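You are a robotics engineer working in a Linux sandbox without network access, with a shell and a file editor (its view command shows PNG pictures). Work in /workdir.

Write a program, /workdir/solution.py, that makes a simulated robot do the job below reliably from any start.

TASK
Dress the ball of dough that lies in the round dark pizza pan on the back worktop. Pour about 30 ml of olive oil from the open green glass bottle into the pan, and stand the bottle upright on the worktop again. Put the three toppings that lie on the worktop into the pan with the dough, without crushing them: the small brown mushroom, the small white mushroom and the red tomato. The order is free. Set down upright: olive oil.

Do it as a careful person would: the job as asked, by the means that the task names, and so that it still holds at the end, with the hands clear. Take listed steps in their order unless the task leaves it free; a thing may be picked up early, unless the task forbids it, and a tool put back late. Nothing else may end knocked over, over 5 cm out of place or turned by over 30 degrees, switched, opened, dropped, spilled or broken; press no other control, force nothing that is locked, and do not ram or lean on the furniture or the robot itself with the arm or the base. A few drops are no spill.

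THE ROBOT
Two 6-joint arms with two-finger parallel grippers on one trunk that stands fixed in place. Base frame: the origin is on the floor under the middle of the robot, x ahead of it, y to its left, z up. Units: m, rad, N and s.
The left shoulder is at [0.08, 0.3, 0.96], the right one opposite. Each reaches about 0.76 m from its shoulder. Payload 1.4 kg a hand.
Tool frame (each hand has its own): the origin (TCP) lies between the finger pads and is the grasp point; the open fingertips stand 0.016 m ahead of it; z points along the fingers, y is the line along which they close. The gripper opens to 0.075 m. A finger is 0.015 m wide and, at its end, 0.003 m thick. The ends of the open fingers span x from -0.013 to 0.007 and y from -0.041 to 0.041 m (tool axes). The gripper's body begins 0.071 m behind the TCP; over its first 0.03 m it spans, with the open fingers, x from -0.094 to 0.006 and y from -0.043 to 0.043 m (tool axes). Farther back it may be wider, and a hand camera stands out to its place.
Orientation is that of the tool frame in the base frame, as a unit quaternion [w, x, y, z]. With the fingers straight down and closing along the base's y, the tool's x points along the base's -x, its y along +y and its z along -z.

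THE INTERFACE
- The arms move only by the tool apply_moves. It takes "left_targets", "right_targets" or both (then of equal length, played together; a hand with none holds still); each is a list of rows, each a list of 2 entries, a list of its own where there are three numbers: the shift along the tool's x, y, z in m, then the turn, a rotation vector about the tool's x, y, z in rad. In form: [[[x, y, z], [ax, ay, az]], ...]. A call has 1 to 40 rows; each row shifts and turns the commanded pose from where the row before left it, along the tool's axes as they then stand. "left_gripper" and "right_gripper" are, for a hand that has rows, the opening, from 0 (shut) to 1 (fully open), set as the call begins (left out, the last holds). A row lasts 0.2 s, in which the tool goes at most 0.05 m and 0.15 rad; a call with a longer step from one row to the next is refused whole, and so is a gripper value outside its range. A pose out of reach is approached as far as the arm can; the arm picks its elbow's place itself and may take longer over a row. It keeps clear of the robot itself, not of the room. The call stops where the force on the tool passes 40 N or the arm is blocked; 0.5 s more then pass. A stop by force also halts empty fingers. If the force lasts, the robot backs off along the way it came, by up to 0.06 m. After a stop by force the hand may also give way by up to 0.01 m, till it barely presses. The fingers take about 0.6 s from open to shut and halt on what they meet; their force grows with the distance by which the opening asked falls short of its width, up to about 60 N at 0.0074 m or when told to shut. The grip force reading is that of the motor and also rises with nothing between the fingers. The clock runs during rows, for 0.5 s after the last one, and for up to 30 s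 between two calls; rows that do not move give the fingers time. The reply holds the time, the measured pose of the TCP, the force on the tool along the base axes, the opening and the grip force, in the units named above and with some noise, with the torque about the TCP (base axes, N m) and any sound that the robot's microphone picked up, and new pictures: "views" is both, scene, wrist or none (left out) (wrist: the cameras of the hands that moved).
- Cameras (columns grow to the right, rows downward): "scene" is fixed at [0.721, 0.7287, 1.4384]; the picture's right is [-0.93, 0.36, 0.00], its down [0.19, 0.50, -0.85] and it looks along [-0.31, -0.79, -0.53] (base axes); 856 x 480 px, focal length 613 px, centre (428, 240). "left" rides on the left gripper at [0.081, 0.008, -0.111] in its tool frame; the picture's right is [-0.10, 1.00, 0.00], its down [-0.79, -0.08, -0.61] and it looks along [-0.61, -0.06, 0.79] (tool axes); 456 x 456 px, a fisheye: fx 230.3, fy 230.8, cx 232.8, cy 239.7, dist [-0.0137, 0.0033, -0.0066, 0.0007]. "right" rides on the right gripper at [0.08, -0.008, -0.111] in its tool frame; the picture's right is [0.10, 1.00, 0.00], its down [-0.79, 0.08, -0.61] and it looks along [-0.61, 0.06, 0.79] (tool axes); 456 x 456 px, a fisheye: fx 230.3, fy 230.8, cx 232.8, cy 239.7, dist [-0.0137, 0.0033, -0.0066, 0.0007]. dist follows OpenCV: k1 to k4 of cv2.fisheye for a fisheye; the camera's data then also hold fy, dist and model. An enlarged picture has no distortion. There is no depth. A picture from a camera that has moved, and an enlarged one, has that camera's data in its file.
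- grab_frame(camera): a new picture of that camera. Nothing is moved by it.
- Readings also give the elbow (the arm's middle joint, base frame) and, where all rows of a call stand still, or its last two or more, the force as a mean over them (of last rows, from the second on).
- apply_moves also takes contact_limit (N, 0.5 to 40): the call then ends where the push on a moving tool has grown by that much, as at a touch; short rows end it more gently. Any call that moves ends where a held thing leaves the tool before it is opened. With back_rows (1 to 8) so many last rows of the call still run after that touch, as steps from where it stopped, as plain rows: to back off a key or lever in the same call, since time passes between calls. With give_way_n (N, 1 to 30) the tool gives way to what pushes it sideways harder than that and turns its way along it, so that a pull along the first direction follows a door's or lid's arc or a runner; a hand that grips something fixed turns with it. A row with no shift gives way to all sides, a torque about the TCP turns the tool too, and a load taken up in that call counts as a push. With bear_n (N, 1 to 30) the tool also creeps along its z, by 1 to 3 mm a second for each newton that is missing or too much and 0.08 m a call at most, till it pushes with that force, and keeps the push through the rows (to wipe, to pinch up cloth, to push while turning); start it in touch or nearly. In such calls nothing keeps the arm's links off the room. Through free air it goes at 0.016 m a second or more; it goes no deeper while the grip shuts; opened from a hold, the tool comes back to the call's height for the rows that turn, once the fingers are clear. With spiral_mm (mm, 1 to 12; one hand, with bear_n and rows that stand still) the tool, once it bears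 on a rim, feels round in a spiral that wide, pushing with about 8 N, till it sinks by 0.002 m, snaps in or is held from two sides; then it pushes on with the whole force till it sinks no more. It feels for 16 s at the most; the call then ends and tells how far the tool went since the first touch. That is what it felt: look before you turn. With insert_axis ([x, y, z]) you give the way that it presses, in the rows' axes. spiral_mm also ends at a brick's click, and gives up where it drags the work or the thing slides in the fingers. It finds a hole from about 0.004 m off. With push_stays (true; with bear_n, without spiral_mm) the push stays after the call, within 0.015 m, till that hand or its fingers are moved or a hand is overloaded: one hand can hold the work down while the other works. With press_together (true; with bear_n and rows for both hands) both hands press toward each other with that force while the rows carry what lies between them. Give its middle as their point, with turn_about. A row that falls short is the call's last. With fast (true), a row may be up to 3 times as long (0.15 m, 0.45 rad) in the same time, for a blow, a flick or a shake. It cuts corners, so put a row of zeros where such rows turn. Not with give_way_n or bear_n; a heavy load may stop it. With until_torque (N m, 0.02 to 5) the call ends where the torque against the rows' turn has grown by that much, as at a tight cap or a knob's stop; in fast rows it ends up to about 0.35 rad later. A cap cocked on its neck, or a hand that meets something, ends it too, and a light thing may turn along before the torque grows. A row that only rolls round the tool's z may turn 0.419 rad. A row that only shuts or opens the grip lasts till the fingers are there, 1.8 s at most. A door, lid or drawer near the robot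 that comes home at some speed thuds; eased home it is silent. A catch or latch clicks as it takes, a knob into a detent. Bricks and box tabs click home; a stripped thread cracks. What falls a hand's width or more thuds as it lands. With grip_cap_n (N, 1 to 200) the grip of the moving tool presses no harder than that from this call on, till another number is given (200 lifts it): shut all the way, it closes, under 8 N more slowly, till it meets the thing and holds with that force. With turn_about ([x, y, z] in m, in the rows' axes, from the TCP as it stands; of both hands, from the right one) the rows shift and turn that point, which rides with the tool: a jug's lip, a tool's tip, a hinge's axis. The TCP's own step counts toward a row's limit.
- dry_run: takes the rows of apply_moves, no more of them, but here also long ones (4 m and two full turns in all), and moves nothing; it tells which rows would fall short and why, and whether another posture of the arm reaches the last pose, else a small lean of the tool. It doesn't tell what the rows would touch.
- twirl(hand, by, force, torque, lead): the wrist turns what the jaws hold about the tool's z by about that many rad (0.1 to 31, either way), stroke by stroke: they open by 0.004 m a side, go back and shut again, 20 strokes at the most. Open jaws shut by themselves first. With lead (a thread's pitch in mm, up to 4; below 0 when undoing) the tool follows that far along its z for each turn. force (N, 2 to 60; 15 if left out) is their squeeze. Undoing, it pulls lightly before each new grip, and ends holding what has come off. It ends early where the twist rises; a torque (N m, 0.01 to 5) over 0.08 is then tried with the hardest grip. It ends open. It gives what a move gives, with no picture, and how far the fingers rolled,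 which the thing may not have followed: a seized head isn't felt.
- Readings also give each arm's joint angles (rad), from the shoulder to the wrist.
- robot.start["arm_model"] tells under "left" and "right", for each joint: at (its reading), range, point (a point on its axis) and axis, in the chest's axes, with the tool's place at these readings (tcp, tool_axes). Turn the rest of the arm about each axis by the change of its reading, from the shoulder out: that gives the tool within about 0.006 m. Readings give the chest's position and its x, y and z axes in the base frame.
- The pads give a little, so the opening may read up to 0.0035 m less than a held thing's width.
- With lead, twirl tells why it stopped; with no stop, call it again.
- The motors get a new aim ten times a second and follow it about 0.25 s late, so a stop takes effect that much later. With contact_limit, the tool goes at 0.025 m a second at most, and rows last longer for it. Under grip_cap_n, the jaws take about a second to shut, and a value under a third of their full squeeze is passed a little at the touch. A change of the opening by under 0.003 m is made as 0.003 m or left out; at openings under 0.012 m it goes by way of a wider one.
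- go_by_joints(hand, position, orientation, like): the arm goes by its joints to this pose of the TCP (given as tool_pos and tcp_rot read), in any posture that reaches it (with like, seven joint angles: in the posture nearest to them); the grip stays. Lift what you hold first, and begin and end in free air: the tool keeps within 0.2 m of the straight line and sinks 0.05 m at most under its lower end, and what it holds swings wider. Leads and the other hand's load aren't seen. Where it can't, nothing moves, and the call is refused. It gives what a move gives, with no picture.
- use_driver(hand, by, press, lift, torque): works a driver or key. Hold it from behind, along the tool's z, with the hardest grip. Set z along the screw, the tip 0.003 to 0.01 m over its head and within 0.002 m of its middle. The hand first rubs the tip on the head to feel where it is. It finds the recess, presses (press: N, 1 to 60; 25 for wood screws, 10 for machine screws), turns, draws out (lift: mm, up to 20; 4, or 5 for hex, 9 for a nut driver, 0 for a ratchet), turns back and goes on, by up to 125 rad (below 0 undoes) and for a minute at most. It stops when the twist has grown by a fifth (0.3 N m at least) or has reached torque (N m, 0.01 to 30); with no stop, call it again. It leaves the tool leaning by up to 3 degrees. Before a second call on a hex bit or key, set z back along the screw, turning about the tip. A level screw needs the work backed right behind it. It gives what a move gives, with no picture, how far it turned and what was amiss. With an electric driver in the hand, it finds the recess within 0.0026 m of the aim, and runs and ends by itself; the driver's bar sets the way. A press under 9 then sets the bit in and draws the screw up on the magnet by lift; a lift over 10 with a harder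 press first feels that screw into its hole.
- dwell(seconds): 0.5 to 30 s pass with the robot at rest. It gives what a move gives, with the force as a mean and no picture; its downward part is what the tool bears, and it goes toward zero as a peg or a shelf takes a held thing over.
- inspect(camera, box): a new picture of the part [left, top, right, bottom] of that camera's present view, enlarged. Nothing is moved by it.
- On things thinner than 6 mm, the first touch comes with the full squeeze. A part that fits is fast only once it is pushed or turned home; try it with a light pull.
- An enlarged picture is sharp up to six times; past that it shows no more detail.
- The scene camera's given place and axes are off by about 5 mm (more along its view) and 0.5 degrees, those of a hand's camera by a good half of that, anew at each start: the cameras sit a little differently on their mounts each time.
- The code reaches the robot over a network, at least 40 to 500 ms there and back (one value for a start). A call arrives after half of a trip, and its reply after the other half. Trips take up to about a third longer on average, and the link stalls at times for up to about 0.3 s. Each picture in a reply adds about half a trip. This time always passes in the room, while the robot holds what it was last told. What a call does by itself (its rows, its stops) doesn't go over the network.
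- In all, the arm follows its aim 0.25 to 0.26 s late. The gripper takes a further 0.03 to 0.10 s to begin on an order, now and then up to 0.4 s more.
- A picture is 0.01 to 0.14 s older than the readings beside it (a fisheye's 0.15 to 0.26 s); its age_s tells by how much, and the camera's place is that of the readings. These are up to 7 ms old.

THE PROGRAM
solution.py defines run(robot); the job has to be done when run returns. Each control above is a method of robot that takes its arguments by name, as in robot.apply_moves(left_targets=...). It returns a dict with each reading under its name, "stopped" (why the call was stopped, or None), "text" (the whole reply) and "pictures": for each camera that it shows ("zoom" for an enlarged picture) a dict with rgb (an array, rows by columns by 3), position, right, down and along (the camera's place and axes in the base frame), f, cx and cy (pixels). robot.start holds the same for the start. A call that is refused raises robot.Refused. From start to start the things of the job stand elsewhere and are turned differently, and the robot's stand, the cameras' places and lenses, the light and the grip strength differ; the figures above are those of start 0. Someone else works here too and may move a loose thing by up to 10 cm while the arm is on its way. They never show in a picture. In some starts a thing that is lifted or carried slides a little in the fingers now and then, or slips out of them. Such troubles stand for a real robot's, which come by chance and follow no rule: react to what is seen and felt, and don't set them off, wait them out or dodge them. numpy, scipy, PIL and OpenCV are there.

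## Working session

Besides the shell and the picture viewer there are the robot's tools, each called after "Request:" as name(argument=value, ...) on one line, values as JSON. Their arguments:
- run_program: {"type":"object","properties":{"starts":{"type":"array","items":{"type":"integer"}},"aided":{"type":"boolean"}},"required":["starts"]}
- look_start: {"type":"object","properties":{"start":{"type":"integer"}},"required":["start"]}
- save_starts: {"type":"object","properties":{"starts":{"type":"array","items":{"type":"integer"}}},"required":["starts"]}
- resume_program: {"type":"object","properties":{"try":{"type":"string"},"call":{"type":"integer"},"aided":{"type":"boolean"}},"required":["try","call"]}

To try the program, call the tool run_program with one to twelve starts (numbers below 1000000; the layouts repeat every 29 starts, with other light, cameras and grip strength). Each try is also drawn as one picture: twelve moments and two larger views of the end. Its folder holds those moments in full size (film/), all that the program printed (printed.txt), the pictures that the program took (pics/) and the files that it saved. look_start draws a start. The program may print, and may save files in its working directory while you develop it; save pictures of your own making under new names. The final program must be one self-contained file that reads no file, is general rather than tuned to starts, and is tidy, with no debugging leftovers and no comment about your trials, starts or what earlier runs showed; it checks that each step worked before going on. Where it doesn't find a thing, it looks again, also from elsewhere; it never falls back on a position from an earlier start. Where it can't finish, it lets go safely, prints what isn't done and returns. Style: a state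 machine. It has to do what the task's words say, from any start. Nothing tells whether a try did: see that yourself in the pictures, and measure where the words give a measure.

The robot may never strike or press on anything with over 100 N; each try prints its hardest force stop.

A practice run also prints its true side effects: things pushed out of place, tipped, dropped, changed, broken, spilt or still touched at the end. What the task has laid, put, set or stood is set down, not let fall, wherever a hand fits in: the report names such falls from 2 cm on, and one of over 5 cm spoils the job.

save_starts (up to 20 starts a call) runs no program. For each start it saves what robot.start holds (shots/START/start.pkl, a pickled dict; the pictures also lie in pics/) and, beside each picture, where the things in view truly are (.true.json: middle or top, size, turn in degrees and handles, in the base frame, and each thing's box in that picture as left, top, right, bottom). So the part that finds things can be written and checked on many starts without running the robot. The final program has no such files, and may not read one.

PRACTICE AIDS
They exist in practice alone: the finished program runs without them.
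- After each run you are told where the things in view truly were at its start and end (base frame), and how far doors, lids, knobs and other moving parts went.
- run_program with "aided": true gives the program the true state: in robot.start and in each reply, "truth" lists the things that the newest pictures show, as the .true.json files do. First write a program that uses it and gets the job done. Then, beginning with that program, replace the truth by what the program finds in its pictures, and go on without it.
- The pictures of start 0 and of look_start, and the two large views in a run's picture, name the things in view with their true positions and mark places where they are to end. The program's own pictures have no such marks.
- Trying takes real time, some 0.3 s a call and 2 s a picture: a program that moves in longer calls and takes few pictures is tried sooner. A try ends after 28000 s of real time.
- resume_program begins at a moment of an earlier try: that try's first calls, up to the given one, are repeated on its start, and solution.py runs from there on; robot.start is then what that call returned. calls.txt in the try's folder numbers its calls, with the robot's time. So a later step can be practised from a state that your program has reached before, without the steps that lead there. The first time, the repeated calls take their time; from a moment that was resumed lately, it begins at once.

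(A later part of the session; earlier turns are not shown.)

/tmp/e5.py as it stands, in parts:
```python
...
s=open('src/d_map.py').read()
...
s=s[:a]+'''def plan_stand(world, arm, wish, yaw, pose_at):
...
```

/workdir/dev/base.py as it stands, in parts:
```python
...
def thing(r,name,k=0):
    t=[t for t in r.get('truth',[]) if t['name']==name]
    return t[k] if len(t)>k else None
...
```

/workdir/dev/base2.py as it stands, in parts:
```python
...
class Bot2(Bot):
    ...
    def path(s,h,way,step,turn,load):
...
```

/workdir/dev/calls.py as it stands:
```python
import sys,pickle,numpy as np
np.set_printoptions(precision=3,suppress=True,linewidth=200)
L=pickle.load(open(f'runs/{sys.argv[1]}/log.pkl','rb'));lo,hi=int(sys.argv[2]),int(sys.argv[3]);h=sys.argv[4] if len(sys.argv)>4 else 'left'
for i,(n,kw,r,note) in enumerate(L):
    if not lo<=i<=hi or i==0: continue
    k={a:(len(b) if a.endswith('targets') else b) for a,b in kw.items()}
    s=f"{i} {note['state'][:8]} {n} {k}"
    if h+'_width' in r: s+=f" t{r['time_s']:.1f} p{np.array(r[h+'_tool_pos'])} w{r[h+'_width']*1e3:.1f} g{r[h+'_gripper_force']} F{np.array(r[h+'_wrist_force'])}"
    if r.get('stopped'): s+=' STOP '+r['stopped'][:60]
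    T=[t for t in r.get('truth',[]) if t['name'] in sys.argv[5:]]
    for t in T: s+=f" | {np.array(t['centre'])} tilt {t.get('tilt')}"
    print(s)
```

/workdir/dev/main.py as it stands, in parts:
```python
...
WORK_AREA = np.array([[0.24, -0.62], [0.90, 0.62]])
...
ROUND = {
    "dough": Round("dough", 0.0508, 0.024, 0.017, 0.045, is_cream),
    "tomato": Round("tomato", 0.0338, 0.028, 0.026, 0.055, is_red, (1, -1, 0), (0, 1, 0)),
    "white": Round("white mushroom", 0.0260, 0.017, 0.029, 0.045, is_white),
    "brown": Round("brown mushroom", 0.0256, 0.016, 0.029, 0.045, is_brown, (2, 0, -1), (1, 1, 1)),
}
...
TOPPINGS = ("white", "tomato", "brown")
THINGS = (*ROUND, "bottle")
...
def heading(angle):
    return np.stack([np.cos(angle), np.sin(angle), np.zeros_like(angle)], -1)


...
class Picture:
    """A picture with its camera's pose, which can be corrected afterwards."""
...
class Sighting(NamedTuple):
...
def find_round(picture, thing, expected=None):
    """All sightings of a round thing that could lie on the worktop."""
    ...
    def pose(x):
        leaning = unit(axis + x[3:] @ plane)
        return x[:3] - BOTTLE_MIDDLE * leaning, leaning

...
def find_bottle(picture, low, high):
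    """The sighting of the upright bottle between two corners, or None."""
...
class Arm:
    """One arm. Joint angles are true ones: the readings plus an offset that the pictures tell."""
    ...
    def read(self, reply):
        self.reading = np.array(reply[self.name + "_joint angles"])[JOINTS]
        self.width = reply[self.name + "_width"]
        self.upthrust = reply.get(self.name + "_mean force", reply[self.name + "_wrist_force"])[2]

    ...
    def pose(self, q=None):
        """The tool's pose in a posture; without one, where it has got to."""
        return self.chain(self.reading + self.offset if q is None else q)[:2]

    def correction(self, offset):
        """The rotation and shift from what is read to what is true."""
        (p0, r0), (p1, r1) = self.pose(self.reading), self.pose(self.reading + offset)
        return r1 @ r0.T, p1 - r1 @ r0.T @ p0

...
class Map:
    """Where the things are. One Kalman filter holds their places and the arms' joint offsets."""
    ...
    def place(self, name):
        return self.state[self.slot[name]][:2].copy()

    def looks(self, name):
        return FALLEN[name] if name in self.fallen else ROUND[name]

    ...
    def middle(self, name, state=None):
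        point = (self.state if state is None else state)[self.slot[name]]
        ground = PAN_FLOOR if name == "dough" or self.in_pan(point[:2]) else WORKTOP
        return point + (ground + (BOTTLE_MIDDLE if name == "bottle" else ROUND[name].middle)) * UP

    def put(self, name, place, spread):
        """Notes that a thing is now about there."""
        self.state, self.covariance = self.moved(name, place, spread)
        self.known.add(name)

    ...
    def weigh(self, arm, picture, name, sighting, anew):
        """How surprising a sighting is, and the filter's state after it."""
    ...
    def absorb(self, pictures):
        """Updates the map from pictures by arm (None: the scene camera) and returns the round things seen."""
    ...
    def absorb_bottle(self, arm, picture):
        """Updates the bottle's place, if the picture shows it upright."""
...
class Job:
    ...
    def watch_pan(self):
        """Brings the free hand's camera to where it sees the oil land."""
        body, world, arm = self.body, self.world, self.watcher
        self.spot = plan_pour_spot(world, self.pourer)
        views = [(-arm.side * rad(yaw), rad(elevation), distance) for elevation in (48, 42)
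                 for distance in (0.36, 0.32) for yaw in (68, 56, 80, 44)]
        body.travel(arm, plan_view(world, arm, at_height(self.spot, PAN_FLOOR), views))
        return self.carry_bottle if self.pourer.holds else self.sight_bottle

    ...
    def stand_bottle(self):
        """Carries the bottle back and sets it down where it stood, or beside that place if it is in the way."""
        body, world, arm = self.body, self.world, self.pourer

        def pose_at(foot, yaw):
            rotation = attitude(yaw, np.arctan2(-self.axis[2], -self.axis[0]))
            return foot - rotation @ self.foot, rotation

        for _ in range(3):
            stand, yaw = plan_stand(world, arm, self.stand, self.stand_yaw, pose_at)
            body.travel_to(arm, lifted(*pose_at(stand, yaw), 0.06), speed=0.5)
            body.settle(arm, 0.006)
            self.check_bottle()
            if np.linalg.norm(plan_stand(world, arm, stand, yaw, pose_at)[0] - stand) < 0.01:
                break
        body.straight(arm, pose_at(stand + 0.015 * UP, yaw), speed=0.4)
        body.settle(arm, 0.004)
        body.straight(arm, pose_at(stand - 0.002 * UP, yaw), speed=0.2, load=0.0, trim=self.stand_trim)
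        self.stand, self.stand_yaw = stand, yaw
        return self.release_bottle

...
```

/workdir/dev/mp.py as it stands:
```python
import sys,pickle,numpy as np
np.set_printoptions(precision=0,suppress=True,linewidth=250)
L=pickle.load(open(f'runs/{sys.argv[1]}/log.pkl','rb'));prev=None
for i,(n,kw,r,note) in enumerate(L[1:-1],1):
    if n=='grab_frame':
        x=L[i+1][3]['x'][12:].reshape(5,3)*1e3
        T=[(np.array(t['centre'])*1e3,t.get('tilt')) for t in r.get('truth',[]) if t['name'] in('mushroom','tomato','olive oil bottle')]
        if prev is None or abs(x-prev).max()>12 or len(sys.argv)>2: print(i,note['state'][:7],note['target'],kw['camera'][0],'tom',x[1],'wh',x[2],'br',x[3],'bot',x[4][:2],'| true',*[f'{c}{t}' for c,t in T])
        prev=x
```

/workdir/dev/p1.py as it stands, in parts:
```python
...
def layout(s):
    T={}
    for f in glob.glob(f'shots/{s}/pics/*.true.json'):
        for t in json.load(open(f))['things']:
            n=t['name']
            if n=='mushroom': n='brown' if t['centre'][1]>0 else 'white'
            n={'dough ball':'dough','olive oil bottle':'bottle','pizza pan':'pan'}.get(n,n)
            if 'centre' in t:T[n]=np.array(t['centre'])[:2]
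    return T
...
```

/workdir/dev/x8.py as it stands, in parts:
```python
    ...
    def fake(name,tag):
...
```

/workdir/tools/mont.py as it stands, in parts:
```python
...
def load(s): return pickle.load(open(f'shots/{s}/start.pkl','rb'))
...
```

```bash
cd /workdir && cat dev/show.py; python dev/calls.py 027_start1 162 182 right | cut -c1-150; python dev/show.py 027_start1 167 171 180 184 -v 2>&1 | tail -30
```

```text
from data import *
def show(run,idx,out='view/a.png',scale=1.0,cols=4):
    st,F=frames(run);ims=[]
    for f in F:
        if f['i'] not in idx: continue
        p=Picture(f['data']);a=Arm(f['h'],st);a.reading=f['q'];x=f['note']['x'];p.correct(*a.correction(x[:6] if f['h']=='left' else x[6:12]))
        if len(x)==22: x=np.r_[x[:12],np.c_[x[12:].reshape(5,2),np.zeros(5)].ravel()]
        im=(255*(p.rgb[...,::-1]/255)**.75).astype(np.uint8).copy();im=cv2.resize(im,None,fx=scale,fy=scale);w=Map((Arm('left',st),Arm('right',st)));w.state=x;w.pan_from_dough=np.zeros(2)
        w.fallen=f['note'].get('fallen',set(FALLEN))
        for n in ROUND:
            cv2.drawMarker(im,tuple((scale*p.project(w.middle(n))).astype(int)),(255,255,0),0,8)
            for s in find_round(p,w.looks(n),w.middle(n)):
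                pt=s.point(p);d=np.linalg.norm(s.offset);way=unit(pt-p.position);lv=unit(np.cross(way,UP));pl=np.array([lv,flatness(ROUND[n],way)*np.cross(way,lv)])
                ring=p.project(p.position+way+np.tan(np.arcsin(ROUND[n].radius/d))*heading(np.linspace(0,6.3,24))[:,:2]@pl)
                for u in ring: cv2.circle(im,tuple((scale*(u+.5)).astype(int)),1,(0,255,0),-1)
                cv2.putText(im,f'{n[0]}{s.quality:.2f}',tuple((scale*ring[6*list(ROUND).index(n)]).astype(int)),0,.4,(0,255,255))
                if '-v' in sys.argv: print(f['i'],n,f'{s.quality:.2f}',pt*1e3,f['T'][n]*1e3)
        cv2.putText(im,f"{f['i']} {f['state']} age{f['data'].get('age_s')}",(3,14),0,.5,(0,255,255));ims.append(im)
    while len(ims)%cols and len(ims)>cols: ims.append(0*ims[0])
    cv2.imwrite(out,np.vstack([np.hstack(ims[k:k+cols]) for k in range(0,len(ims),cols)]))
if __name__=='__main__': show(sys.argv[1],[int(a) for a in sys.argv[2:] if a[0]!='-'])
162 take_top dwell {'seconds': 0.5} t219.9 p[ 0.527 -0.291  0.897] w46.4 g6.3 F[ 0.8 -0.2 -2. ]
163 take_top dwell {'seconds': 0.5} t221.2 p[ 0.527 -0.291  0.897] w46.4 g6.0 F[ 0.7  0.3 -2.3]
164 take_top grab_frame {'camera': 'right'}
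165 place_to apply_moves {'right_targets': 12} t225.6 p[ 0.447 -0.141  0.907] w46.4 g5.1 F[ 4.4  1.4 -0.5]
166 place_to dwell {'seconds': 0.5} t226.9 p[ 0.447 -0.141  0.907] w46.4 g6.2 F[ 3.6  0.8 -0.3]
167 place_to grab_frame {'camera': 'right'}
168 place_to apply_moves {'right_targets': 5} t229.2 p[ 0.456 -0.137  0.876] w46.4 g5.2 F[-0.1 -0.2  1.8]
169 place_to dwell {'seconds': 0.5} t230.5 p[ 0.456 -0.137  0.876] w46.4 g5.6 F[-0.2  0.4  0.9]
170 place_to apply_moves {'right_targets': 2} t231.7 p[ 0.455 -0.137  0.871] w46.4 g5.6 F[-1.3 -2.4  1.3]
171 place_to dwell {'seconds': 0.5} t232.9 p[ 0.455 -0.137  0.871] w46.4 g5.8 F[-0.7 -1.2  1.4]
172 place_to dwell {'seconds': 0.5} t234.2 p[ 0.455 -0.137  0.871] w46.4 g5.8 F[-1.6 -1.9  1. ]
173 place_to grab_frame {'camera': 'right'}
174 place_to apply_moves {'right_targets': 3} t236.1 p[ 0.456 -0.135  0.86 ] w46.4 g5.6 F[0.2 0.6 1.1]
175 place_to dwell {'seconds': 0.5} t237.4 p[ 0.456 -0.135  0.86 ] w46.4 g5.9 F[ 0.7 -1.1  0.9]
176 place_to apply_moves {'right_targets': 4, 'grip_cap_n': 5.5, 'right_gripper': 0.8053333333333333} t239.2 p[ 0.456 -0.135  0.859] w60.5 g0.2 F[0.6 
177 place_to apply_moves {'right_targets': 5} t240.9 p[ 0.434 -0.144  0.895] w60.5 g0.1 F[ 3.4  1.3 -0.4]
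178 place_to apply_moves {'right_targets': 1, 'grip_cap_n': 200, 'right_gripper': 1.0} t242.1 p[ 0.434 -0.144  0.895] w75.0 g0.1 F[2.9 2.7 0.5]
179 place_to dwell {'seconds': 0.5} t243.4 p[ 0.434 -0.144  0.895] w75.0 g0.1 F[ 3.3  1.1 -0.8]
180 place_to grab_frame {'camera': 'right'}
181 take_top apply_moves {'right_targets': 13} t247.4 p[ 0.301 -0.28   1.127] w75.0 g0.1 F[-0.1  1.1 -1.8]
182 take_top apply_moves {'right_targets': 16} t251.8 p[ 0.607 -0.249  0.91 ] w75.0 g0.1 F[-6.  -0.1  0.4]
167 tomato 0.96 [ 671.434 -315.477  847.039] [ 668. -317.  846.]
167 tomato 0.96 [ 670.877 -315.319  847.227] [ 668. -317.  846.]
167 white 0.58 [ 455.019 -138.517  901.337] [ 447. -142.  898.]
180 tomato 0.92 [ 672.497 -319.802  845.596] [ 668. -317.  846.]
180 tomato 0.92 [ 672.635 -319.871  845.497] [ 668. -317.  846.]
180 white 0.65 [ 443.2   -144.545  846.337] [ 445. -142.  840.]
184 dough 0.65 [569.172  -7.001 844.258] [570.   0. 844.]
184 tomato 0.90 [ 667.84  -320.217  847.326] [ 668. -317.  846.]
184 white 0.58 [ 542.05  -120.365  878.547] [ 445. -142.  840.]
184 white 0.60 [679.64  657.529 874.289] [ 445. -142.  840.]
184 white 0.71 [ 843.3   1337.253  905.036] [ 445. -142.  840.]
```

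View /workdir/view/a.png

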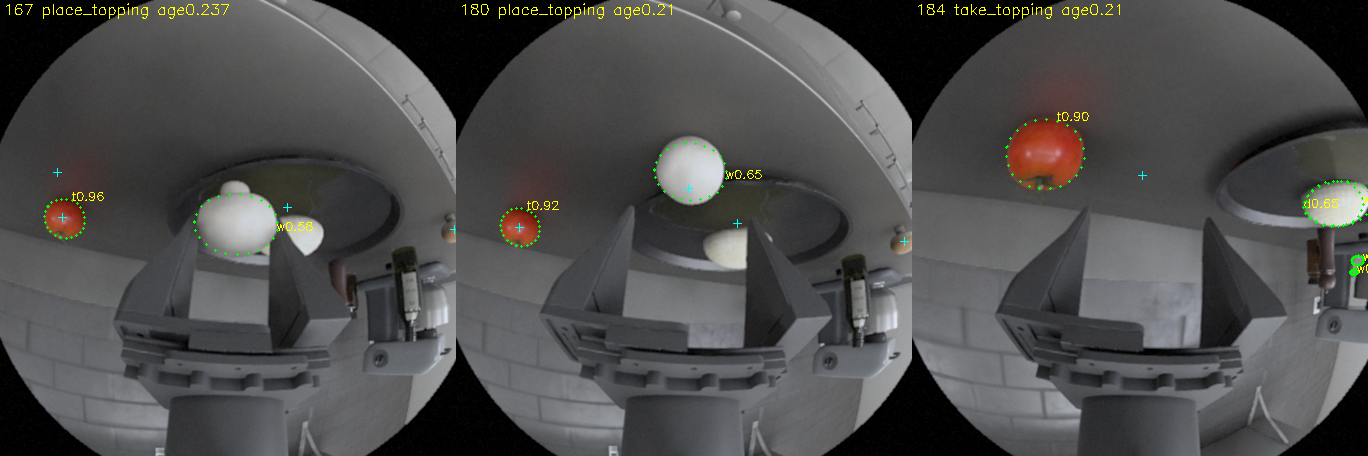

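```bash
cd /workdir && python - <<'EOF'
import pickle,numpy as np
L=pickle.load(open('runs/027_start22/log.pkl','rb'))
for i,(n,kw,r,note) in enumerate(L[1:],1):
    if 'out of reach' in r.get('text',''): print(i,r['text'][:900]);print(np.degrees(r['right_joint angles']),np.degrees(note['arms']['right'][0]))
EOF
python dev/mp.py 027_start22 | cut -c1-210; python dev/mp.py 027_start13 | cut -c1-210
```

```text
133 time_s: 178.2
left_tool_pos: [0.3002, 0.281, 1.1289]
left_tcp_rot: [0.275, 0.081, 0.958, -0.023]
left_wrist_force: [-0.8, -0.1, -2.9]
left_torque: [0.0, -0.03, 0.0]
left_width: 0.0745
left_gripper_force: 0.1
left_joint angles: [0.056, -0.293, 0.0, 1.501, 1.379, 1.511, -0.096]
left_elbow: [0.0039, 0.3028, 1.2131]
right_tool_pos: [0.2591, -0.3142, 0.9456]
right_tcp_rot: [0.259, 0.024, 0.966, -0.007]
right_wrist_force: [2.7, 1.3, 2.8]
right_torque: [0.0, 0.06, 0.04]
right_width: 0.075
right_gripper_force: 0.0
right_joint angles: [-0.077, -0.627, 0.0, 2.431, 0.813, 1.559, -0.024]
right_elbow: [-0.0739, -0.2902, 1.174]
right hand out of reach, approached as far as the arm can: row 9 (row 9: the arm would meet the robot's body; short by 0.008 m and 0.0 rad)
right joints allow a turn about the tool's z of: [2.269, -2.269]
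chest position: [0.0, 0.0001, 0.96]
chest axes: [[1.0, 0.0, 0.0], [0.0, 1
[ -4.41177502 -35.92445375   0.         139.28604     46.58146874
  89.32412026  -1.37509871] [ -5.48480899 -38.45399865 147.05094262  41.63594307  90.01008778
  -0.50336475]
4 survey None l tom [0. 0. 0.] wh [0. 0. 0.] br [0. 0. 0.] bot [0. 0.] | true [462. 342. 919.]0 [421. 248. 842.]0 [ 395. -296.  842.]0 [ 575. -302.  846.]0
7 survey None s tom [ 577. -300.    0.] wh [ 396. -295.    0.] br [418. 254.   0.] bot [463. 350.] | true [462. 342. 919.]0 [421. 248. 842.]0 [ 395. -296.  842.]0 [ 575. -302.  846.]0
32 carry_b bottle r tom [ 570. -290.    0.] wh [ 392. -289.    0.] br [403. 258.   0.] bot [445. 352.] | true [444. 342. 983.]0 [421. 248. 842.]0 [ 395. -296.  842.]0 [ 575. -302.  846.]0
130 release bottle l tom [ 574. -290.    0.] wh [ 300. -318.    0.] br [404. 259.   0.] bot [444. 353.] | true [463. 340. 919.]0 [421. 248. 842.]0 [ 395. -296.  842.]0 [ 575. -302.  846.]0
142 survey white s tom [ 573. -292.    0.] wh [ 393. -290.    0.] br [404. 257.   0.] bot [448. 351.] | true [463. 340. 919.]0 [421. 248. 842.]0 [ 395. -296.  842.]0 [ 575. -302.  846.]0
160 take_to white r tom [ 580. -287.    0.] wh [ 401. -287.    0.] br [406. 260.   0.] bot [448. 354.] | true [463. 340. 919.]0 [421. 248. 842.]0 [ 387. -297.  889.]1 [ 575. -302.  846.]0
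182 place_t white r tom [ 582. -286.    0.] wh [ 437. -124.    0.] br [407. 260.   0.] bot [448. 355.] | true [463. 340. 919.]0 [421. 248. 842.]0 [467. -76. 845.]168 [ 575. -302.  846.]0
192 search white s tom [ 578. -289.    0.] wh [458. -62.  -2.] br [408. 258.   0.] bot [451. 354.] | true [463. 340. 919.]0 [421. 248. 842.]0 [467. -76. 845.]168 [ 575. -302.  846.]0
237 place_t tomato r tom [405.   3.   0.] wh [465. -67.  -9.] br [333. 206.   0.] bot [453. 353.] | true [463. 340. 919.]0 [421. 248. 842.]0 [467. -76. 845.]168 [408.  -3. 850.]0
241 take_to brown l tom [406.   4.   0.] wh [465. -67.  -8.] br [416. 261.   0.] bot [453. 353.] | true [463. 340. 919.]0 [421. 248. 842.]0 [467. -76. 845.]168 [408.  -3. 850.]0
277 place_t brown l tom [401.   4.   0.] wh [469. -66.  -8.] br [457.  96.   0.] bot [452. 354.] | true [463. 340. 919.]0 [465.  86. 846.]0 [467. -76. 845.]168 [408.  -3. 850.]0
4 survey None l tom [0. 0. 0.] wh [0. 0. 0.] br [0. 0. 0.] bot [0. 0.] | true [598. 311. 919.]0 [444. 354. 842.]0 [ 551. -231.  842.]0 [ 667. -294.  846.]0
7 survey None s tom [ 678. -295.    0.] wh [ 560. -233.    0.] br [449. 352.   0.] bot [609. 309.] | true [598. 311. 919.]0 [444. 354. 842.]0 [ 551. -231.  842.]0 [ 667. -294.  846.]0
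11 sight_b bottle l tom [ 679. -297.    0.] wh [ 562. -234.    0.] br [452. 349.   0.] bot [616. 307.] | true [598. 311. 919.]0 [444. 354. 842.]0 [ 551. -231.  842.]0 [ 667. -294.  846.]0
124 release bottle l tom [ 679. -300.    0.] wh [ 614. -241.    0.] br [454. 349.   0.] bot [619. 305.] | true [603. 312. 919.]0 [444. 354. 842.]0 [ 551. -231.  842.]0 [ 667. -294.  846.]0
129 take_to white r tom [ 680. -298.    0.] wh [ 561. -234.    0.] br [454. 349.   0.] bot [619. 306.] | true [603. 312. 919.]0 [444. 354. 842.]0 [ 551. -231.  842.]0 [ 667. -294.  846.]0
151 take_to white r tom [ 679. -300.    0.] wh [ 561. -236.    0.] br [454. 349.   0.] bot [619. 305.] | true [603. 312. 919.]0 [444. 354. 842.]0 [ 544. -234.  887.]1 [ 667. -294.  846.]0
174 place_t white r tom [ 679. -300.    0.] wh [483. -24.   0.] br [454. 350.   0.] bot [619. 305.] | true [603. 312. 919.]0 [444. 354. 842.]0 [537.   7. 845.]168 [ 667. -294.  846.]0
180 survey white s tom [ 647. -347.    0.] wh [519. -14.   0.] br [452. 354.   0.] bot [610. 303.] | true [603. 312. 919.]0 [444. 354. 842.]0 [537.   7. 845.]168 [ 667. -294.  846.]0
183 take_to tomato r tom [ 680. -299.    0.] wh [519. -14.   0.] br [452. 354.   0.] bot [610. 303.] | true [603. 312. 919.]0 [444. 354. 842.]0 [537.   7. 845.]168 [ 667. -294.  846.]0
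218 place_t tomato r tom [ 675. -294.    0.] wh [586.   3.   0.] br [453. 355.   0.] bot [611. 305.] | true [603. 312. 919.]0 [444. 354. 842.]0 [537.   7. 845.]168 [610. -71. 865.]3
227 place_t tomato r tom [620. -69.   0.] wh [587.   6.   0.] br [393. 286.   0.] bot [610. 306.] | true [603. 312. 919.]0 [444. 354. 842.]0 [537.   7. 845.]168 [615. -70. 850.]0
231 take_to brown l tom [620. -69.   0.] wh [587.   6.   0.] br [438. 344.   0.] bot [611. 305.] | true [603. 312. 919.]0 [444. 354. 842.]0 [537.   7. 845.]168 [615. -70. 850.]0
236 take_to brown l tom [619. -71.   0.] wh [575. -24.   0.] br [440. 345.   0.] bot [611. 306.] | true [603. 312. 919.]0 [444. 354. 842.]0 [537.   7. 845.]168 [615. -70. 850.]0
257 place_t brown l tom [613. -78.   0.] wh [575. -29.   0.] br [444. 343.   0.] bot [615. 304.] | true [603. 312. 919.]0 [659. 155. 897.]2 [537.   7. 845.]168 [615. -70. 850.]0
276 place_t brown l tom [614. -78.   0.] wh [576. -29.   0.] br [699. 108.   0.] bot [616. 304.] | true [603. 312. 919.]0 [716. 105. 844.]46 [536.   8. 845.]168 [615. -69. 850.]0
282 survey brown s tom [616. -75.   0.] wh [577. -25.   0.] br [715. 104.   0.] bot [616. 304.] | true [603. 312. 919.]0 [716. 105. 844.]46 [536.   8. 845.]168 [615. -69. 850.]0
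```

```bash
cd /workdir && python dev/show.py 027_start13 174 177 179 183 218 227 236 279 281 -v 2>&1 | grep -v tomato | cut -c1-100
```

```text
174 white 0.71 [1370.547  991.5   1037.88 ] [537.   7. 845.]
174 white 0.56 [ 895.794  662.188 1202.309] [537.   7. 845.]
174 white 0.65 [1010.231  958.671 1327.019] [537.   7. 845.]
174 brown 0.77 [484.537 483.246 835.682] [444. 354. 842.]
174 brown 0.65 [510.243 584.984 829.7  ] [444. 354. 842.]
177 dough 1.00 [611.382  48.993 831.368] [619.  49. 844.]
177 dough 0.90 [ 876.894 -275.486  494.851] [619.  49. 844.]
177 dough 0.67 [ 1425.964 -2143.185   853.332] [619.  49. 844.]
177 dough 0.65 [ 1444.399 -2172.33    793.314] [619.  49. 844.]
177 white 0.88 [552.854  -9.259 813.513] [537.   7. 845.]
177 white 1.00 [413.474 163.284 991.172] [537.   7. 845.]
177 white 0.58 [1087.46  -173.879  613.805] [537.   7. 845.]
177 brown 1.00 [450.942 352.931 837.18 ] [444. 354. 842.]
177 brown 1.00 [450.598 352.836 837.538] [444. 354. 842.]
179 dough 0.96 [617.24   33.964 838.028] [619.  49. 844.]
179 dough 0.71 [914.821 326.928 470.019] [619.  49. 844.]
179 dough 0.58 [ 951.126 1186.325  891.033] [619.  49. 844.]
179 white 0.71 [559.738  14.566 818.964] [537.   7. 845.]
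179 white 0.83 [ 417.649 -127.084  996.228] [537.   7. 845.]
179 white 0.56 [1187.7    267.609  575.211] [537.   7. 845.]
179 brown 0.88 [503.583 479.979 775.4  ] [444. 354. 842.]
179 brown 0.81 [494.758 458.74  785.795] [444. 354. 842.]
218 dough 0.58 [641.114 153.618 822.308] [619.  49. 844.]
218 dough 0.67 [604.357 662.573 785.144] [619.  49. 844.]
218 white 0.75 [587.03    5.86  851.887] [537.   7. 845.]
218 white 0.60 [ 920.343 1501.722  965.544] [537.   7. 845.]
227 white 0.65 [607.893 329.984 806.204] [537.   7. 845.]
236 dough 0.77 [634.211  15.028 814.21 ] [619.  49. 844.]
236 dough 0.58 [ 821.705 -347.864  703.059] [619.  49. 844.]
236 dough 0.69 [ 1632.859 -1290.841   490.001] [619.  49. 844.]
236 dough 0.75 [632.543  16.214 814.656] [619.  49. 844.]
236 white 0.71 [568.369 -55.061 802.949] [537.   7. 845.]
236 white 0.60 [1079.415 -649.256  667.443] [537.   7. 845.]
236 brown 0.94 [450.439 345.401 843.126] [444. 354. 842.]
236 brown 0.90 [450.788 345.451 842.921] [444. 354. 842.]
279 dough 1.00 [594.094  36.915 818.157] [619.  50. 844.]
279 dough 0.85 [ 838.728 -295.027  474.805] [619.  50. 844.]
279 dough 0.71 [1196.2   -123.87   473.105] [619.  50. 844.]
279 dough 0.77 [ 1358.557 -2216.572   824.369] [619.  50. 844.]
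279 dough 0.69 [ 1345.808 -2206.187   737.701] [619.  50. 844.]
279 white 0.88 [529.21  -17.385 804.556] [536.   8. 845.]
279 white 0.98 [401.675 158.336 984.885] [536.   8. 845.]
279 white 0.75 [720.003  74.568 804.531] [536.   8. 845.]
279 white 0.69 [  966.143 -1383.723   943.612] [536.   8. 845.]
281 dough 0.92 [603.934  42.657 832.035] [619.  50. 844.]
281 dough 0.69 [888.033 336.244 466.023] [619.  50. 844.]
281 dough 0.73 [1070.526 1477.693  828.599] [619.  50. 844.]
281 dough 0.92 [601.241  40.27  834.374] [619.  50. 844.]
281 white 0.69 [547.894  23.053 813.055] [536.   8. 845.]
281 white 0.81 [ 410.538 -120.986  992.431] [536.   8. 845.]
281 white 0.65 [1198.941  396.689  533.081] [536.   8. 845.]
281 white 0.75 [746.54  814.703 959.306] [536.   8. 845.]
281 brown 0.73 [970.716 317.844 668.515] [716. 105. 844.]
281 brown 0.71 [917.216 272.864 702.505] [716. 105. 844.]
281 brown 0.83 [950.346 304.839 686.56 ] [716. 105. 844.]
```

View /workdir/view/a.png

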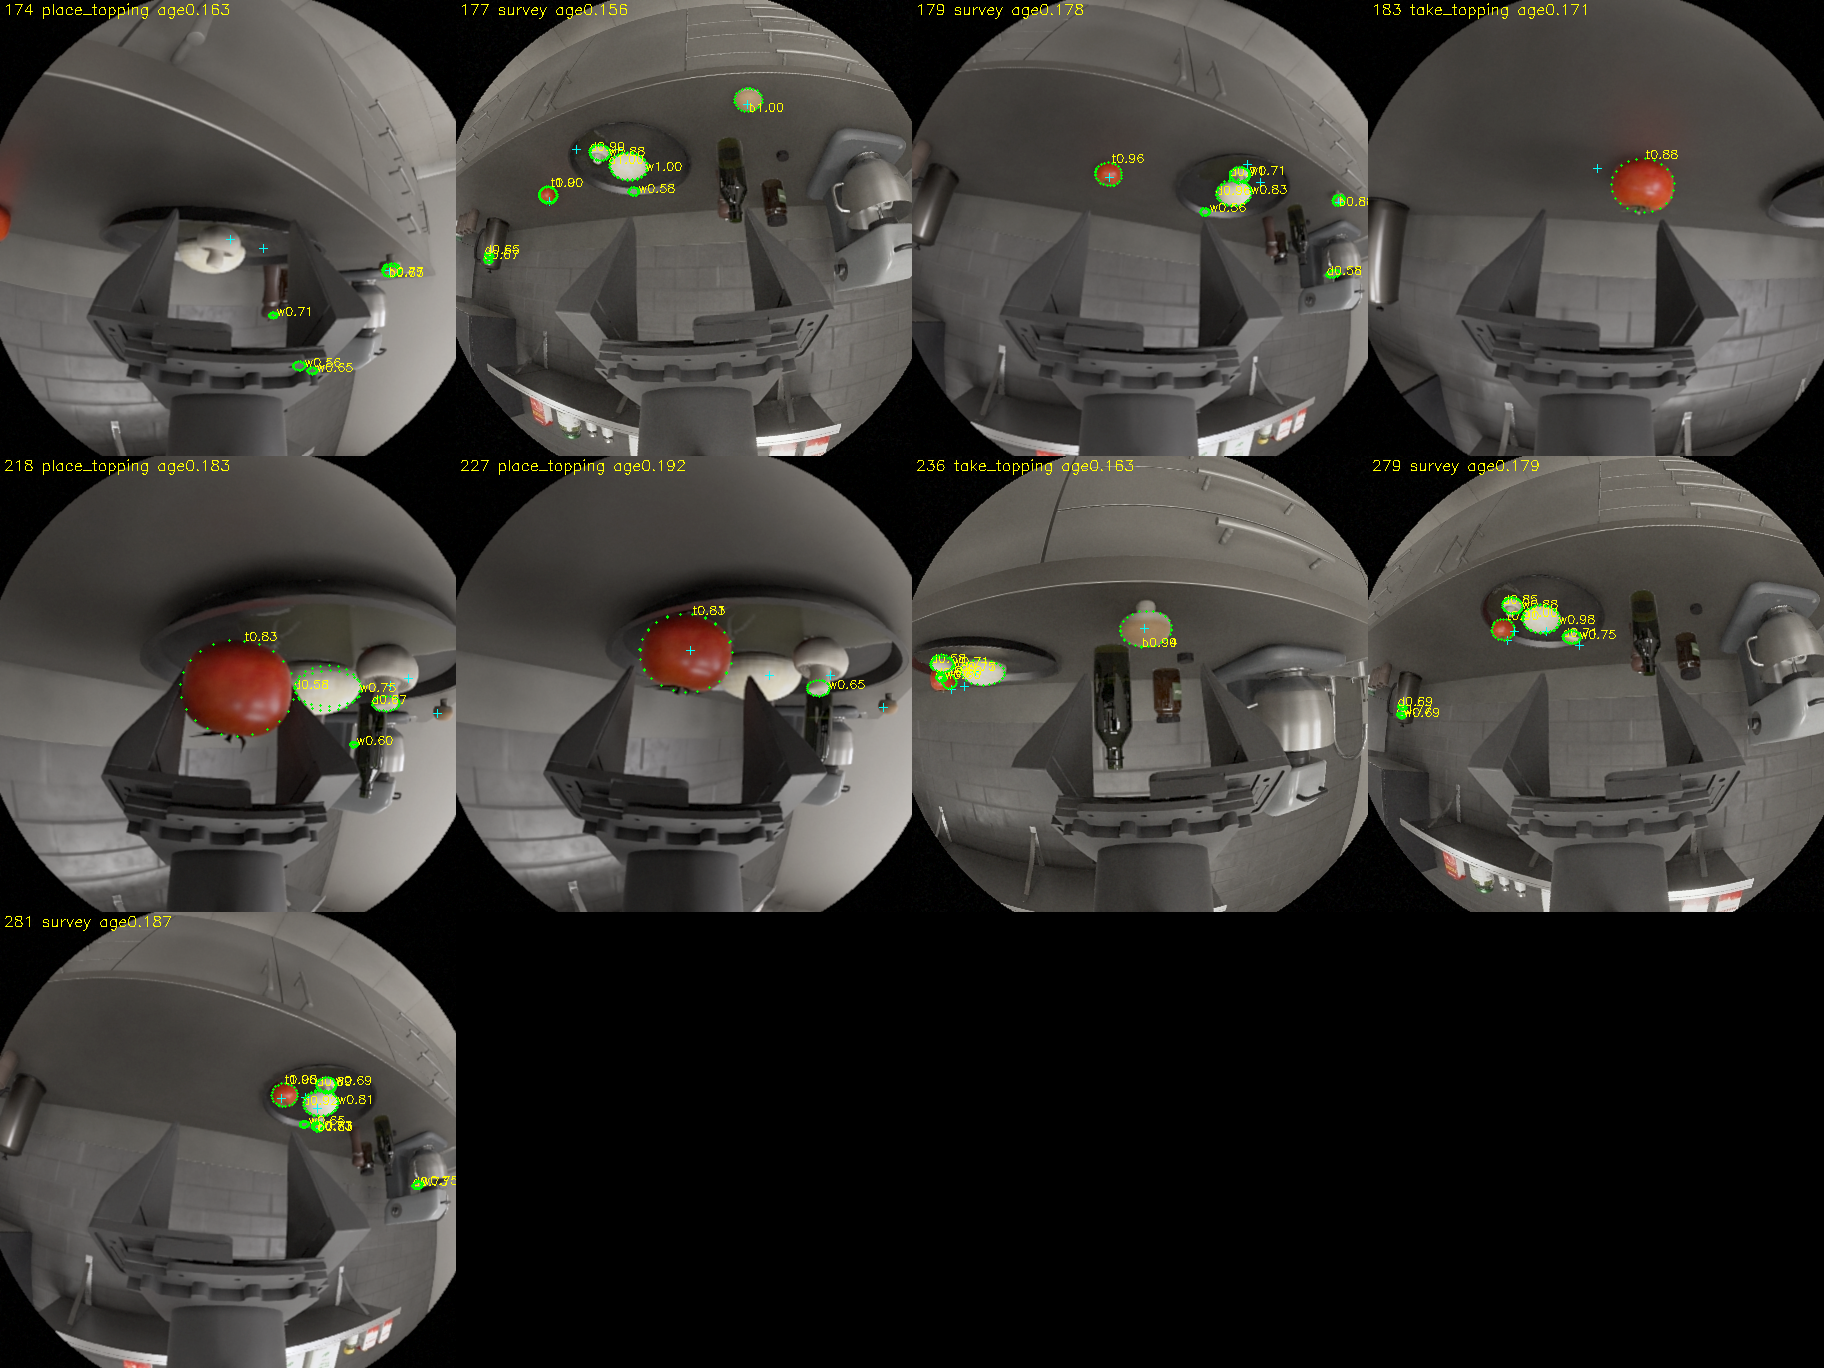

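```bash
cd /workdir && python - <<'EOF'
import pickle,numpy as np
np.set_printoptions(precision=1,suppress=True,linewidth=200)
for run in('027_start13','027_start22','027_start7'):
  L=pickle.load(open(f'runs/{run}/log.pkl','rb'));prev=np.zeros(2);print(run)
  for i,(n,kw,r,note) in enumerate(L[1:],1):
    p=note['pan']
    if p is not None and np.linalg.norm(p-prev)>.006: print(i,note['state'],n,L[i-1][1],'dough',note['x'][12:14]*1e3,'pan',p*1e3,np.degrees(note['x'][:12]));prev=p
EOF
```

```text
027_start13
8 watch_pan apply_moves {'camera': 'scene'} dough [549.6  67.3] pan [549.6  67.3] [-0.4 -1.4 -1.2 -1.1 -1.5  4.9  0.2 -0.2 -0.3 -1.3  0.7 -2. ]
12 take_bottle apply_moves {'camera': 'left'} dough [634.3  49.1] pan [634.3  49.1] [-0.5 -0.4 -0.9 -1.8 -1.8  4.7  0.2 -0.1 -0.3 -1.6  0.9 -1.8]
38 carry_bottle apply_moves {'camera': 'right'} dough [629.9  43.3] pan [629.9  43.3] [-0.1 -0.3 -0.7 -1.6 -1.6  4.8  0.3  0.  -0.3 -1.5  1.3 -2. ]
152 place_topping apply_moves {'camera': 'right'} dough [532.8  62.9] pan [532.8  62.9] [-0.3 -0.6 -0.9 -1.  -1.7  3.6 -0.3  0.5 -1.3 -0.6  0.9 -2.1]
181 take_topping apply_moves {'camera': 'scene'} dough [537.4  67. ] pan [615.9  31.8] [-0.1 -1.  -1.9  3.6 -1.9  2.2 -0.2  0.4 -1.2 -0.6  0.5 -2.4]
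232 take_topping apply_moves {'camera': 'left'} dough [543.   71.5] pan [621.6  36.2] [ 0.3 -1.  -2.5  3.1 -2.1  1.7  0.4  0.3 -0.8  0.   0.2 -2.6]
237 take_topping apply_moves {'camera': 'left'} dough [548.5  75.7] pan [627.1  40.5] [ 0.1 -1.2 -2.6  3.3 -2.2  2.7  0.3  0.5 -0.9  0.1  0.2 -2.9]
247 take_topping apply_moves {'camera': 'left'} dough [555.3  75.9] pan [633.9  40.6] [-0.  -1.8 -1.1  1.7 -2.9  2.2  0.1  0.6 -1.   0.2  0.2 -2.9]
258 place_topping apply_moves {'camera': 'left'} dough [620.9  41.4] pan [699.4   6.2] [-0.4 -1.3 -0.6  0.5 -2.7  1.6  0.1  0.7 -0.9  0.2  0.2 -2.7]
283 survey dwell {'camera': 'scene'} dough [621.6  43.6] pan [621.6  43.6] [-0.3 -1.1 -0.8 -1.8 -2.2  3.5  0.1  0.8 -1.1 -0.7  0.3 -1.6]
027_start22
8 watch_pan apply_moves {'camera': 'scene'} dough [459.    4.2] pan [459.    4.2] [ 0.1  1.   1.   0.   1.5 -1.   0.  -1.9 -1.4 -0.5 -0.   0.7]
15 take_bottle apply_moves {'camera': 'left'} dough [448.8   8.9] pan [448.8   8.9] [-0.2  1.   0.1  1.9  1.6 -0.1  0.1 -2.1 -1.6  0.2 -0.6 -0.1]
33 watch_pan apply_moves {'camera': 'right'} dough [508.7   6.5] pan [508.7   6.5] [-0.3  1.4 -0.5  2.4  1.8  0.   0.7 -1.6 -0.9  0.  -0.5  0.6]
150 take_topping apply_moves {'camera': 'right'} dough [513.4  10.8] pan [513.4  10.8] [-0.6  1.8 -0.7  2.5  1.7 -0.   1.3 -2.3  0.3 -1.4 -0.1  0.1]
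161 place_topping apply_moves {'camera': 'right'} dough [486.4 -38.1] pan [486.4 -38.1] [-0.7  1.8 -0.8  2.5  1.7  0.   1.2 -2.   0.2 -1.4 -0.2 -0.2]
189 search apply_moves {'camera': 'scene'} dough [486.2 -39.9] pan [504.6  10.6] [-0.7  2.2 -1.   2.3  1.6 -0.1  1.2 -2.1  0.4 -2.5 -0.5  0.2]
198 search apply_moves {'camera': 'scene'} dough [508.3   3.1] pan [508.3   3.1] [-0.4  2.1 -1.4  2.7  2.3 -0.5  1.2 -2.4  0.9 -2.2 -1.   0.6]
027_start7
8 watch_pan apply_moves {'camera': 'scene'} dough [515.3  58.3] pan [515.3  58.3] [-0.6  1.3  0.1 -0.1  0.8  3.5  0.1 -0.6 -0.8 -0.3 -1.2  1. ]
15 take_bottle apply_moves {'camera': 'left'} dough [509.5  63.1] pan [509.5  63.1] [-0.2  0.8 -0.6  2.3  1.5  4.4  0.  -0.7 -0.9 -0.1 -1.8  0.2]
33 watch_pan apply_moves {'camera': 'right'} dough [568.1   3.9] pan [568.1   3.9] [-0.1  1.2 -1.1  2.7  1.9  4.4  0.2 -0.2 -0.6 -0.3 -1.7  0.3]
156 place_topping apply_moves {'camera': 'right'} dough [546.4 -61.1] pan [546.4 -61.1] [-0.3  1.3 -1.5  3.4  1.8  3.7 -0.2 -0.7 -0.2  0.1 -2.2 -0.4]
159 place_topping apply_moves {'camera': 'right'} dough [567.7   4.8] pan [567.7   4.8] [-0.4  1.3 -1.5  3.4  1.8  3.7 -0.3 -0.3 -0.2  0.2 -2.3 -0.4]
168 place_topping apply_moves {'camera': 'right'} dough [563.5  -3.7] pan [563.5  -3.7] [-0.4  1.3 -1.5  3.3  1.8  3.7 -0.   0.  -0.5  0.5 -2.  -0.1]
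228 take_topping apply_moves {'camera': 'left'} dough [567.6   1.4] pan [567.6   1.4] [-0.5  0.9 -1.5  3.3  0.7  3.9 -0.3 -0.3 -0.2  0.7 -2.3 -0.3]
```

```bash
cd /workdir && cat > dev/rp.py <<'EOF'
"""map-only replay of logged runs, with cached sightings; optional fakes"""
import sys;sys.path.insert(0,'dev')
import main
from main import *
import pickle,os,glob
np.set_printoptions(precision=1,suppress=True,linewidth=220)
def truth(r,T):
    for t in r.get('truth',[]):
        n={'dough ball':'dough','olive oil bottle':'bottle'}.get(t['name'],t['name'])
        if 'centre' not in t: continue
        c=np.array(t['centre'])
        if n=='mushroom': n=min(('white','brown'),key=lambda m:np.linalg.norm(T.get(m,np.array([.45,.3 if m=='brown' else -.3,.84]))-c))
        if n in THINGS:T[n]=c
class Cam:
    """picture without pixels"""
    correct=Picture.correct
    def __init__(s,p): s.read_position=s.position=p.read_position;s.read_axes=s.axes=p.read_axes
def cache(run):
    f=f'/tmp/rp_{run}.pkl'
    if os.path.exists(f): return pickle.load(open(f,'rb'))
    L=pickle.load(open(f'runs/{run}/log.pkl','rb'));st={k:v for k,v in L[0][2].items() if k!='pictures'};arms=Arm('left',st),Arm('right',st);w=Map(arms);E=[];T={};truth(L[0][2],T);rd=st
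    for i,(n,kw,r,note) in enumerate(L[1:],1):
        if 'left_joint angles' in r:
            rd={k:v for k,v in r.items() if k.startswith(('left','right'))}
            for a in arms:a.read(r)
        truth(r,T)
        if n!='grab_frame': continue
        c=kw['camera'];p=Picture(r['pictures'][c]);a={'left':arms[0],'right':arms[1]}.get(c);w.state=note['x'];w.pan_from_dough=np.zeros(2);w.fallen=note['fallen']
        if a: p.correct(*a.correction(note['x'][w.slot[c]]))
        S={m:find_round(p,w.looks(m),w.middle(m) if m in note['known'] else None) for m in ROUND}
        B=None
        if note['state'] in('survey','search','sight_bottle','take_bottle','release_bottle') and not note['arms']['left'][4]:
            B=find_bottle(p,*((w.place('bottle')-.13,w.place('bottle')+.13) if 'bottle' in note['known'] else WORK_AREA))
        E.append(dict(i=i,cam=c,pic=Cam(p),S=S,B=B,rd=rd,T=dict(T),note=note))
    pickle.dump((st,E),open(f,'wb'));return st,E
def replay(run,fake=None,log=None):
    st,E=cache(run);arms=Arm('left',st),Arm('right',st);w=Map(arms);A={'left':arms[0],'right':arms[1],'scene':None};out=[];group={}
    main.find_round=lambda p,thing,exp=None:next(p.S[m] for m in ROUND if ROUND[m].label==thing.label)
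    main.find_bottle=lambda p,lo,hi:p.B
    for k,e in enumerate(E):
        note=e['note']
        for a in arms:
            a.read(e['rd']);h=note['arms'][a.name][4]
            if a.holds and not h: w.put(a.holds,note['x'][w.slot[a.holds]][:2],.01)
            a.holds=h
        w.fallen=set(note['fallen'])
        if fake and fake[0]==k: w.state=w.state.copy();s=w.slot[fake[1]].start;w.state[s:s+2]+=fake[2]
        p=e['pic'];p.S=e['S'];p.B=e['B'];a=A[e['cam']]
        if a:p.correct(*a.correction(a.offset))
        group[a]=p
        if note['state'] in('survey','search') and e['cam']!='scene': continue
        seen=w.absorb(group)
        for a,p in group.items():
            if p.B is not None and w.absorb_bottle(a,p): seen.add('bottle')
        group={};w.pan_from_dough=np.zeros(2)
        out.append((k,e,seen,{m:w.place(m)-e['T'][m][:2] for m in w.lying if m in e['T']},w.state.copy()))
    return out
RUNS=[r[5:-8] for r in sorted(glob.glob('runs/01[59]_*/log.pkl'))]
if __name__=='__main__':
    for run in RUNS: cache(run);print(run,flush=True)
EOF
time python dev/rp.py
```

```text
Traceback (most recent call last):
  File "/workdir/dev/rp.py", line 60, in <module>
    for run in RUNS: cache(run);print(run,flush=True)
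                     ~~~~~^^^^^
  File "/workdir/dev/rp.py", line 28, in cache
    c=kw['camera'];p=Picture(r['pictures'][c]);a={'left':arms[0],'right':arms[1]}.get(c);w.state=note['x'];w.pan_from_dough=np.zeros(2);w.fallen=note['fallen']
                                                                                                                                                 ~~~~^^^^^^^^^^
KeyError: 'fallen'

real	0m0.521s
user	0m0.586s
sys	0m0.096s
```

```bash
cd /workdir && sed -i "s/w.fallen=note\['fallen'\]/w.fallen=note.setdefault('fallen',set())/" dev/rp.py && python - <<'EOF'
import pickle,glob
for f in sorted(glob.glob('/workdir/runs/01[59]_*/log.pkl')):
    L=pickle.load(open(f,'rb'));print(f[14:],len(L[1][3]['x']),list(L[1][3])[:6])
EOF
```

```text
015_start1/log.pkl 22 ['state', 'target', 'x', 'known', 'pan', 'arms']
015_start15/log.pkl 22 ['state', 'target', 'x', 'known', 'pan', 'arms']
015_start29/log.pkl 22 ['state', 'target', 'x', 'known', 'pan', 'arms']
015_start31/log.pkl 22 ['state', 'target', 'x', 'known', 'pan', 'arms']
015_start7/log.pkl 22 ['state', 'target', 'x', 'known', 'pan', 'arms']
015_start8/log.pkl 22 ['state', 'target', 'x', 'known', 'pan', 'arms']
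019_start104/log.pkl 27 ['state', 'target', 'x', 'known', 'fallen', 'pan']
019_start106/log.pkl 27 ['state', 'target', 'x', 'known', 'fallen', 'pan']
019_start108/log.pkl 27 ['state', 'target', 'x', 'known', 'fallen', 'pan']
019_start110/log.pkl 27 ['state', 'target', 'x', 'known', 'fallen', 'pan']
019_start112/log.pkl 27 ['state', 'target', 'x', 'known', 'fallen', 'pan']
019_start114/log.pkl 27 ['state', 'target', 'x', 'known', 'fallen', 'pan']
019_start121/log.pkl 27 ['state', 'target', 'x', 'known', 'fallen', 'pan']
019_start122/log.pkl 27 ['state', 'target', 'x', 'known', 'fallen', 'pan']
019_start127/log.pkl 27 ['state', 'target', 'x', 'known', 'fallen', 'pan']
019_start133/log.pkl 27 ['state', 'target', 'x', 'known', 'fallen', 'pan']
```

```bash
cd /workdir && sed -i "s#runs/01\[59\]_\*/log.pkl#runs/019_*/log.pkl#" dev/rp.py && time python dev/rp.py >/dev/null && cat > dev/rp2.py <<'EOF'
from rp import *
# 1: surprises of accepted sightings, map errors without fakes
sur=[];orig=Map.weigh
take=Map.take
def take2(self,arm,picture,name,sightings,anew):
    s=min((self.weigh(arm,picture,name,x,False)[0] for x in sightings),default=99) if name in self.known and not anew else None
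    ok=take(self,arm,picture,name,sightings,anew)
    if ok and s is not None: sur.append(s)
    if ok and anew and name in known0: print('   anew',cur,name)
    return ok
if 's' in sys.argv:
  Map.take=take2;known0=set()
  for cur in RUNS:
    out=replay(cur);print(cur,'max err mm',{m:int(1e3*max(np.linalg.norm(o[3][m]) for o in out if m in o[3])) for m in THINGS})
  print(len(sur),np.percentile(sur,[50,90,97,99,99.7,100]));Map.take=take
# 2: fakes: how well is the thing known after the looks that follow
rng=np.random.default_rng(0);res={}
for run in RUNS:
    base=replay(run);st,E=cache(run);B={o[0]:o for o in base}
    first=lambda state,target=None:next(k for k,e in enumerate(E) if e['note']['state']==state and (target is None or e['note']['target']==target))
    last=lambda state,target=None:max(k for k,e in enumerate(E) if e['note']['state']==state and (target is None or e['note']['target']==target))
    cases=[('pan before pour','dough',first('sight_bottle'),first('carry_bottle')),('pan in carry','dough',first('carry_bottle'),first('carry_bottle')),('bottle','bottle',first('sight_bottle'),first('take_bottle')),
           ('pan before last survey','dough',last('survey')-2,last('survey')),('brown early','brown',first('sight_bottle'),first('take_topping','brown'))]+[(m,m,first('take_topping',m),first('take_topping',m)) for m in TOPPINGS]
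    for tag,name,k0,k1 in cases:
        for d in(.035,.06,.09):
            out=replay(run,(k0,name,d*heading(rng.uniform(0,6.3))[:2]));o=next(o for o in out if o[0]>=k1);b=B[o[0]]
            # error of the thing relative to the looking hand, against the run without fake
            arms={h:Arm(h,st) for h in('left','right')};h='left' if name in('bottle','brown','dough') else 'right';a=arms[h];a.read(o[1]['rd']);s=slice(0,6) if h=='left' else slice(6,12)
            rel=lambda o:o[3][name]-a.pose(a.reading+o[4][s])[0][:2]
            res.setdefault((tag,d),[]).append(1e3*np.linalg.norm(rel(o)-rel(b)))
for k,v in res.items(): print(k,np.sort(v).astype(int))
EOF
time python dev/rp2.py s
```

```text
019_start104 max err mm {'dough': 8, 'tomato': 12, 'white': 8, 'brown': 224, 'bottle': 6}
019_start106 max err mm {'dough': 16, 'tomato': 16, 'white': 15, 'brown': 13, 'bottle': 11}
019_start108 max err mm {'dough': 8, 'tomato': 8, 'white': 8, 'brown': 258, 'bottle': 8}
019_start110 max err mm {'dough': 5, 'tomato': 7, 'white': 17, 'brown': 9, 'bottle': 6}
019_start112 max err mm {'dough': 18, 'tomato': 21, 'white': 14, 'brown': 209, 'bottle': 24}
019_start114 max err mm {'dough': 9, 'tomato': 9, 'white': 7, 'brown': 228, 'bottle': 11}
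019_start121 max err mm {'dough': 12, 'tomato': 14, 'white': 14, 'brown': 15, 'bottle': 6}
019_start122 max err mm {'dough': 7, 'tomato': 9, 'white': 7, 'brown': 199, 'bottle': 5}
019_start127 max err mm {'dough': 12, 'tomato': 11, 'white': 11, 'brown': 263, 'bottle': 9}
019_start133 max err mm {'dough': 8, 'tomato': 10, 'white': 7, 'brown': 232, 'bottle': 8}
957 [ 0.4  1.7  5.5 13.8 17.5 18.7]
('pan before pour', 0.035) [ 0  0  5  7 16 17 17 19 22 26]
('pan before pour', 0.06) [0 0 0 0 0 0 0 0 1 2]
('pan before pour', 0.09) [0 0 0 0 0 0 0 0 1 2]
('pan in carry', 0.035) [25 27 27 28 28 29 32 32 33 35]
('pan in carry', 0.06) [ 2  2  3  3  5  5  5  7  8 11]
('pan in carry', 0.09) [ 2  2  3  3  5  5  5  7  8 11]
('bottle', 0.035) [0 0 0 0 0 0 0 1 1 2]
('bottle', 0.06) [0 0 0 0 0 0 0 0 1 1]
('bottle', 0.09) [0 0 0 0 0 0 0 0 1 1]
('pan before last survey', 0.035) [19 19 24 25 26 27 27 28 28 33]
('pan before last survey', 0.06) [39 44 47 55 56 56 57 57 57 63]
('pan before last survey', 0.09) [ 0  1  1  2  2  3  3 87 89 90]
('brown early', 0.035) [ 0  0  0  0  0  2  2  7  9 13]
('brown early', 0.06) [0 0 0 0 0 0 1 2 2 2]
('brown early', 0.09) [0 0 0 0 0 0 1 1 2 2]
('white', 0.035) [ 0  0  0  2  2 11 11 14 14 15]
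('white', 0.06) [0 0 0 0 0 1 1 1 2 2]
('white', 0.09) [0 0 0 0 0 1 1 1 2 2]
('tomato', 0.035) [ 0  0  0  0  1  2  3 15 23 24]
('tomato', 0.06) [0 0 0 0 1 1 2 3 4 5]
('tomato', 0.09) [0 0 0 0 1 1 2 3 4 5]
('brown', 0.035) [ 0  1  1  1  2  2  5 13 17 25]
('brown', 0.06) [0 0 0 1 1 1 1 2 2 5]
('brown', 0.09) [0 0 0 1 1 1 1 2 2 5]
real	1m16.061s
user	1m42.914s
sys	0m0.760s

real	0m58.469s
user	0m58.429s
sys	0m0.072s
```

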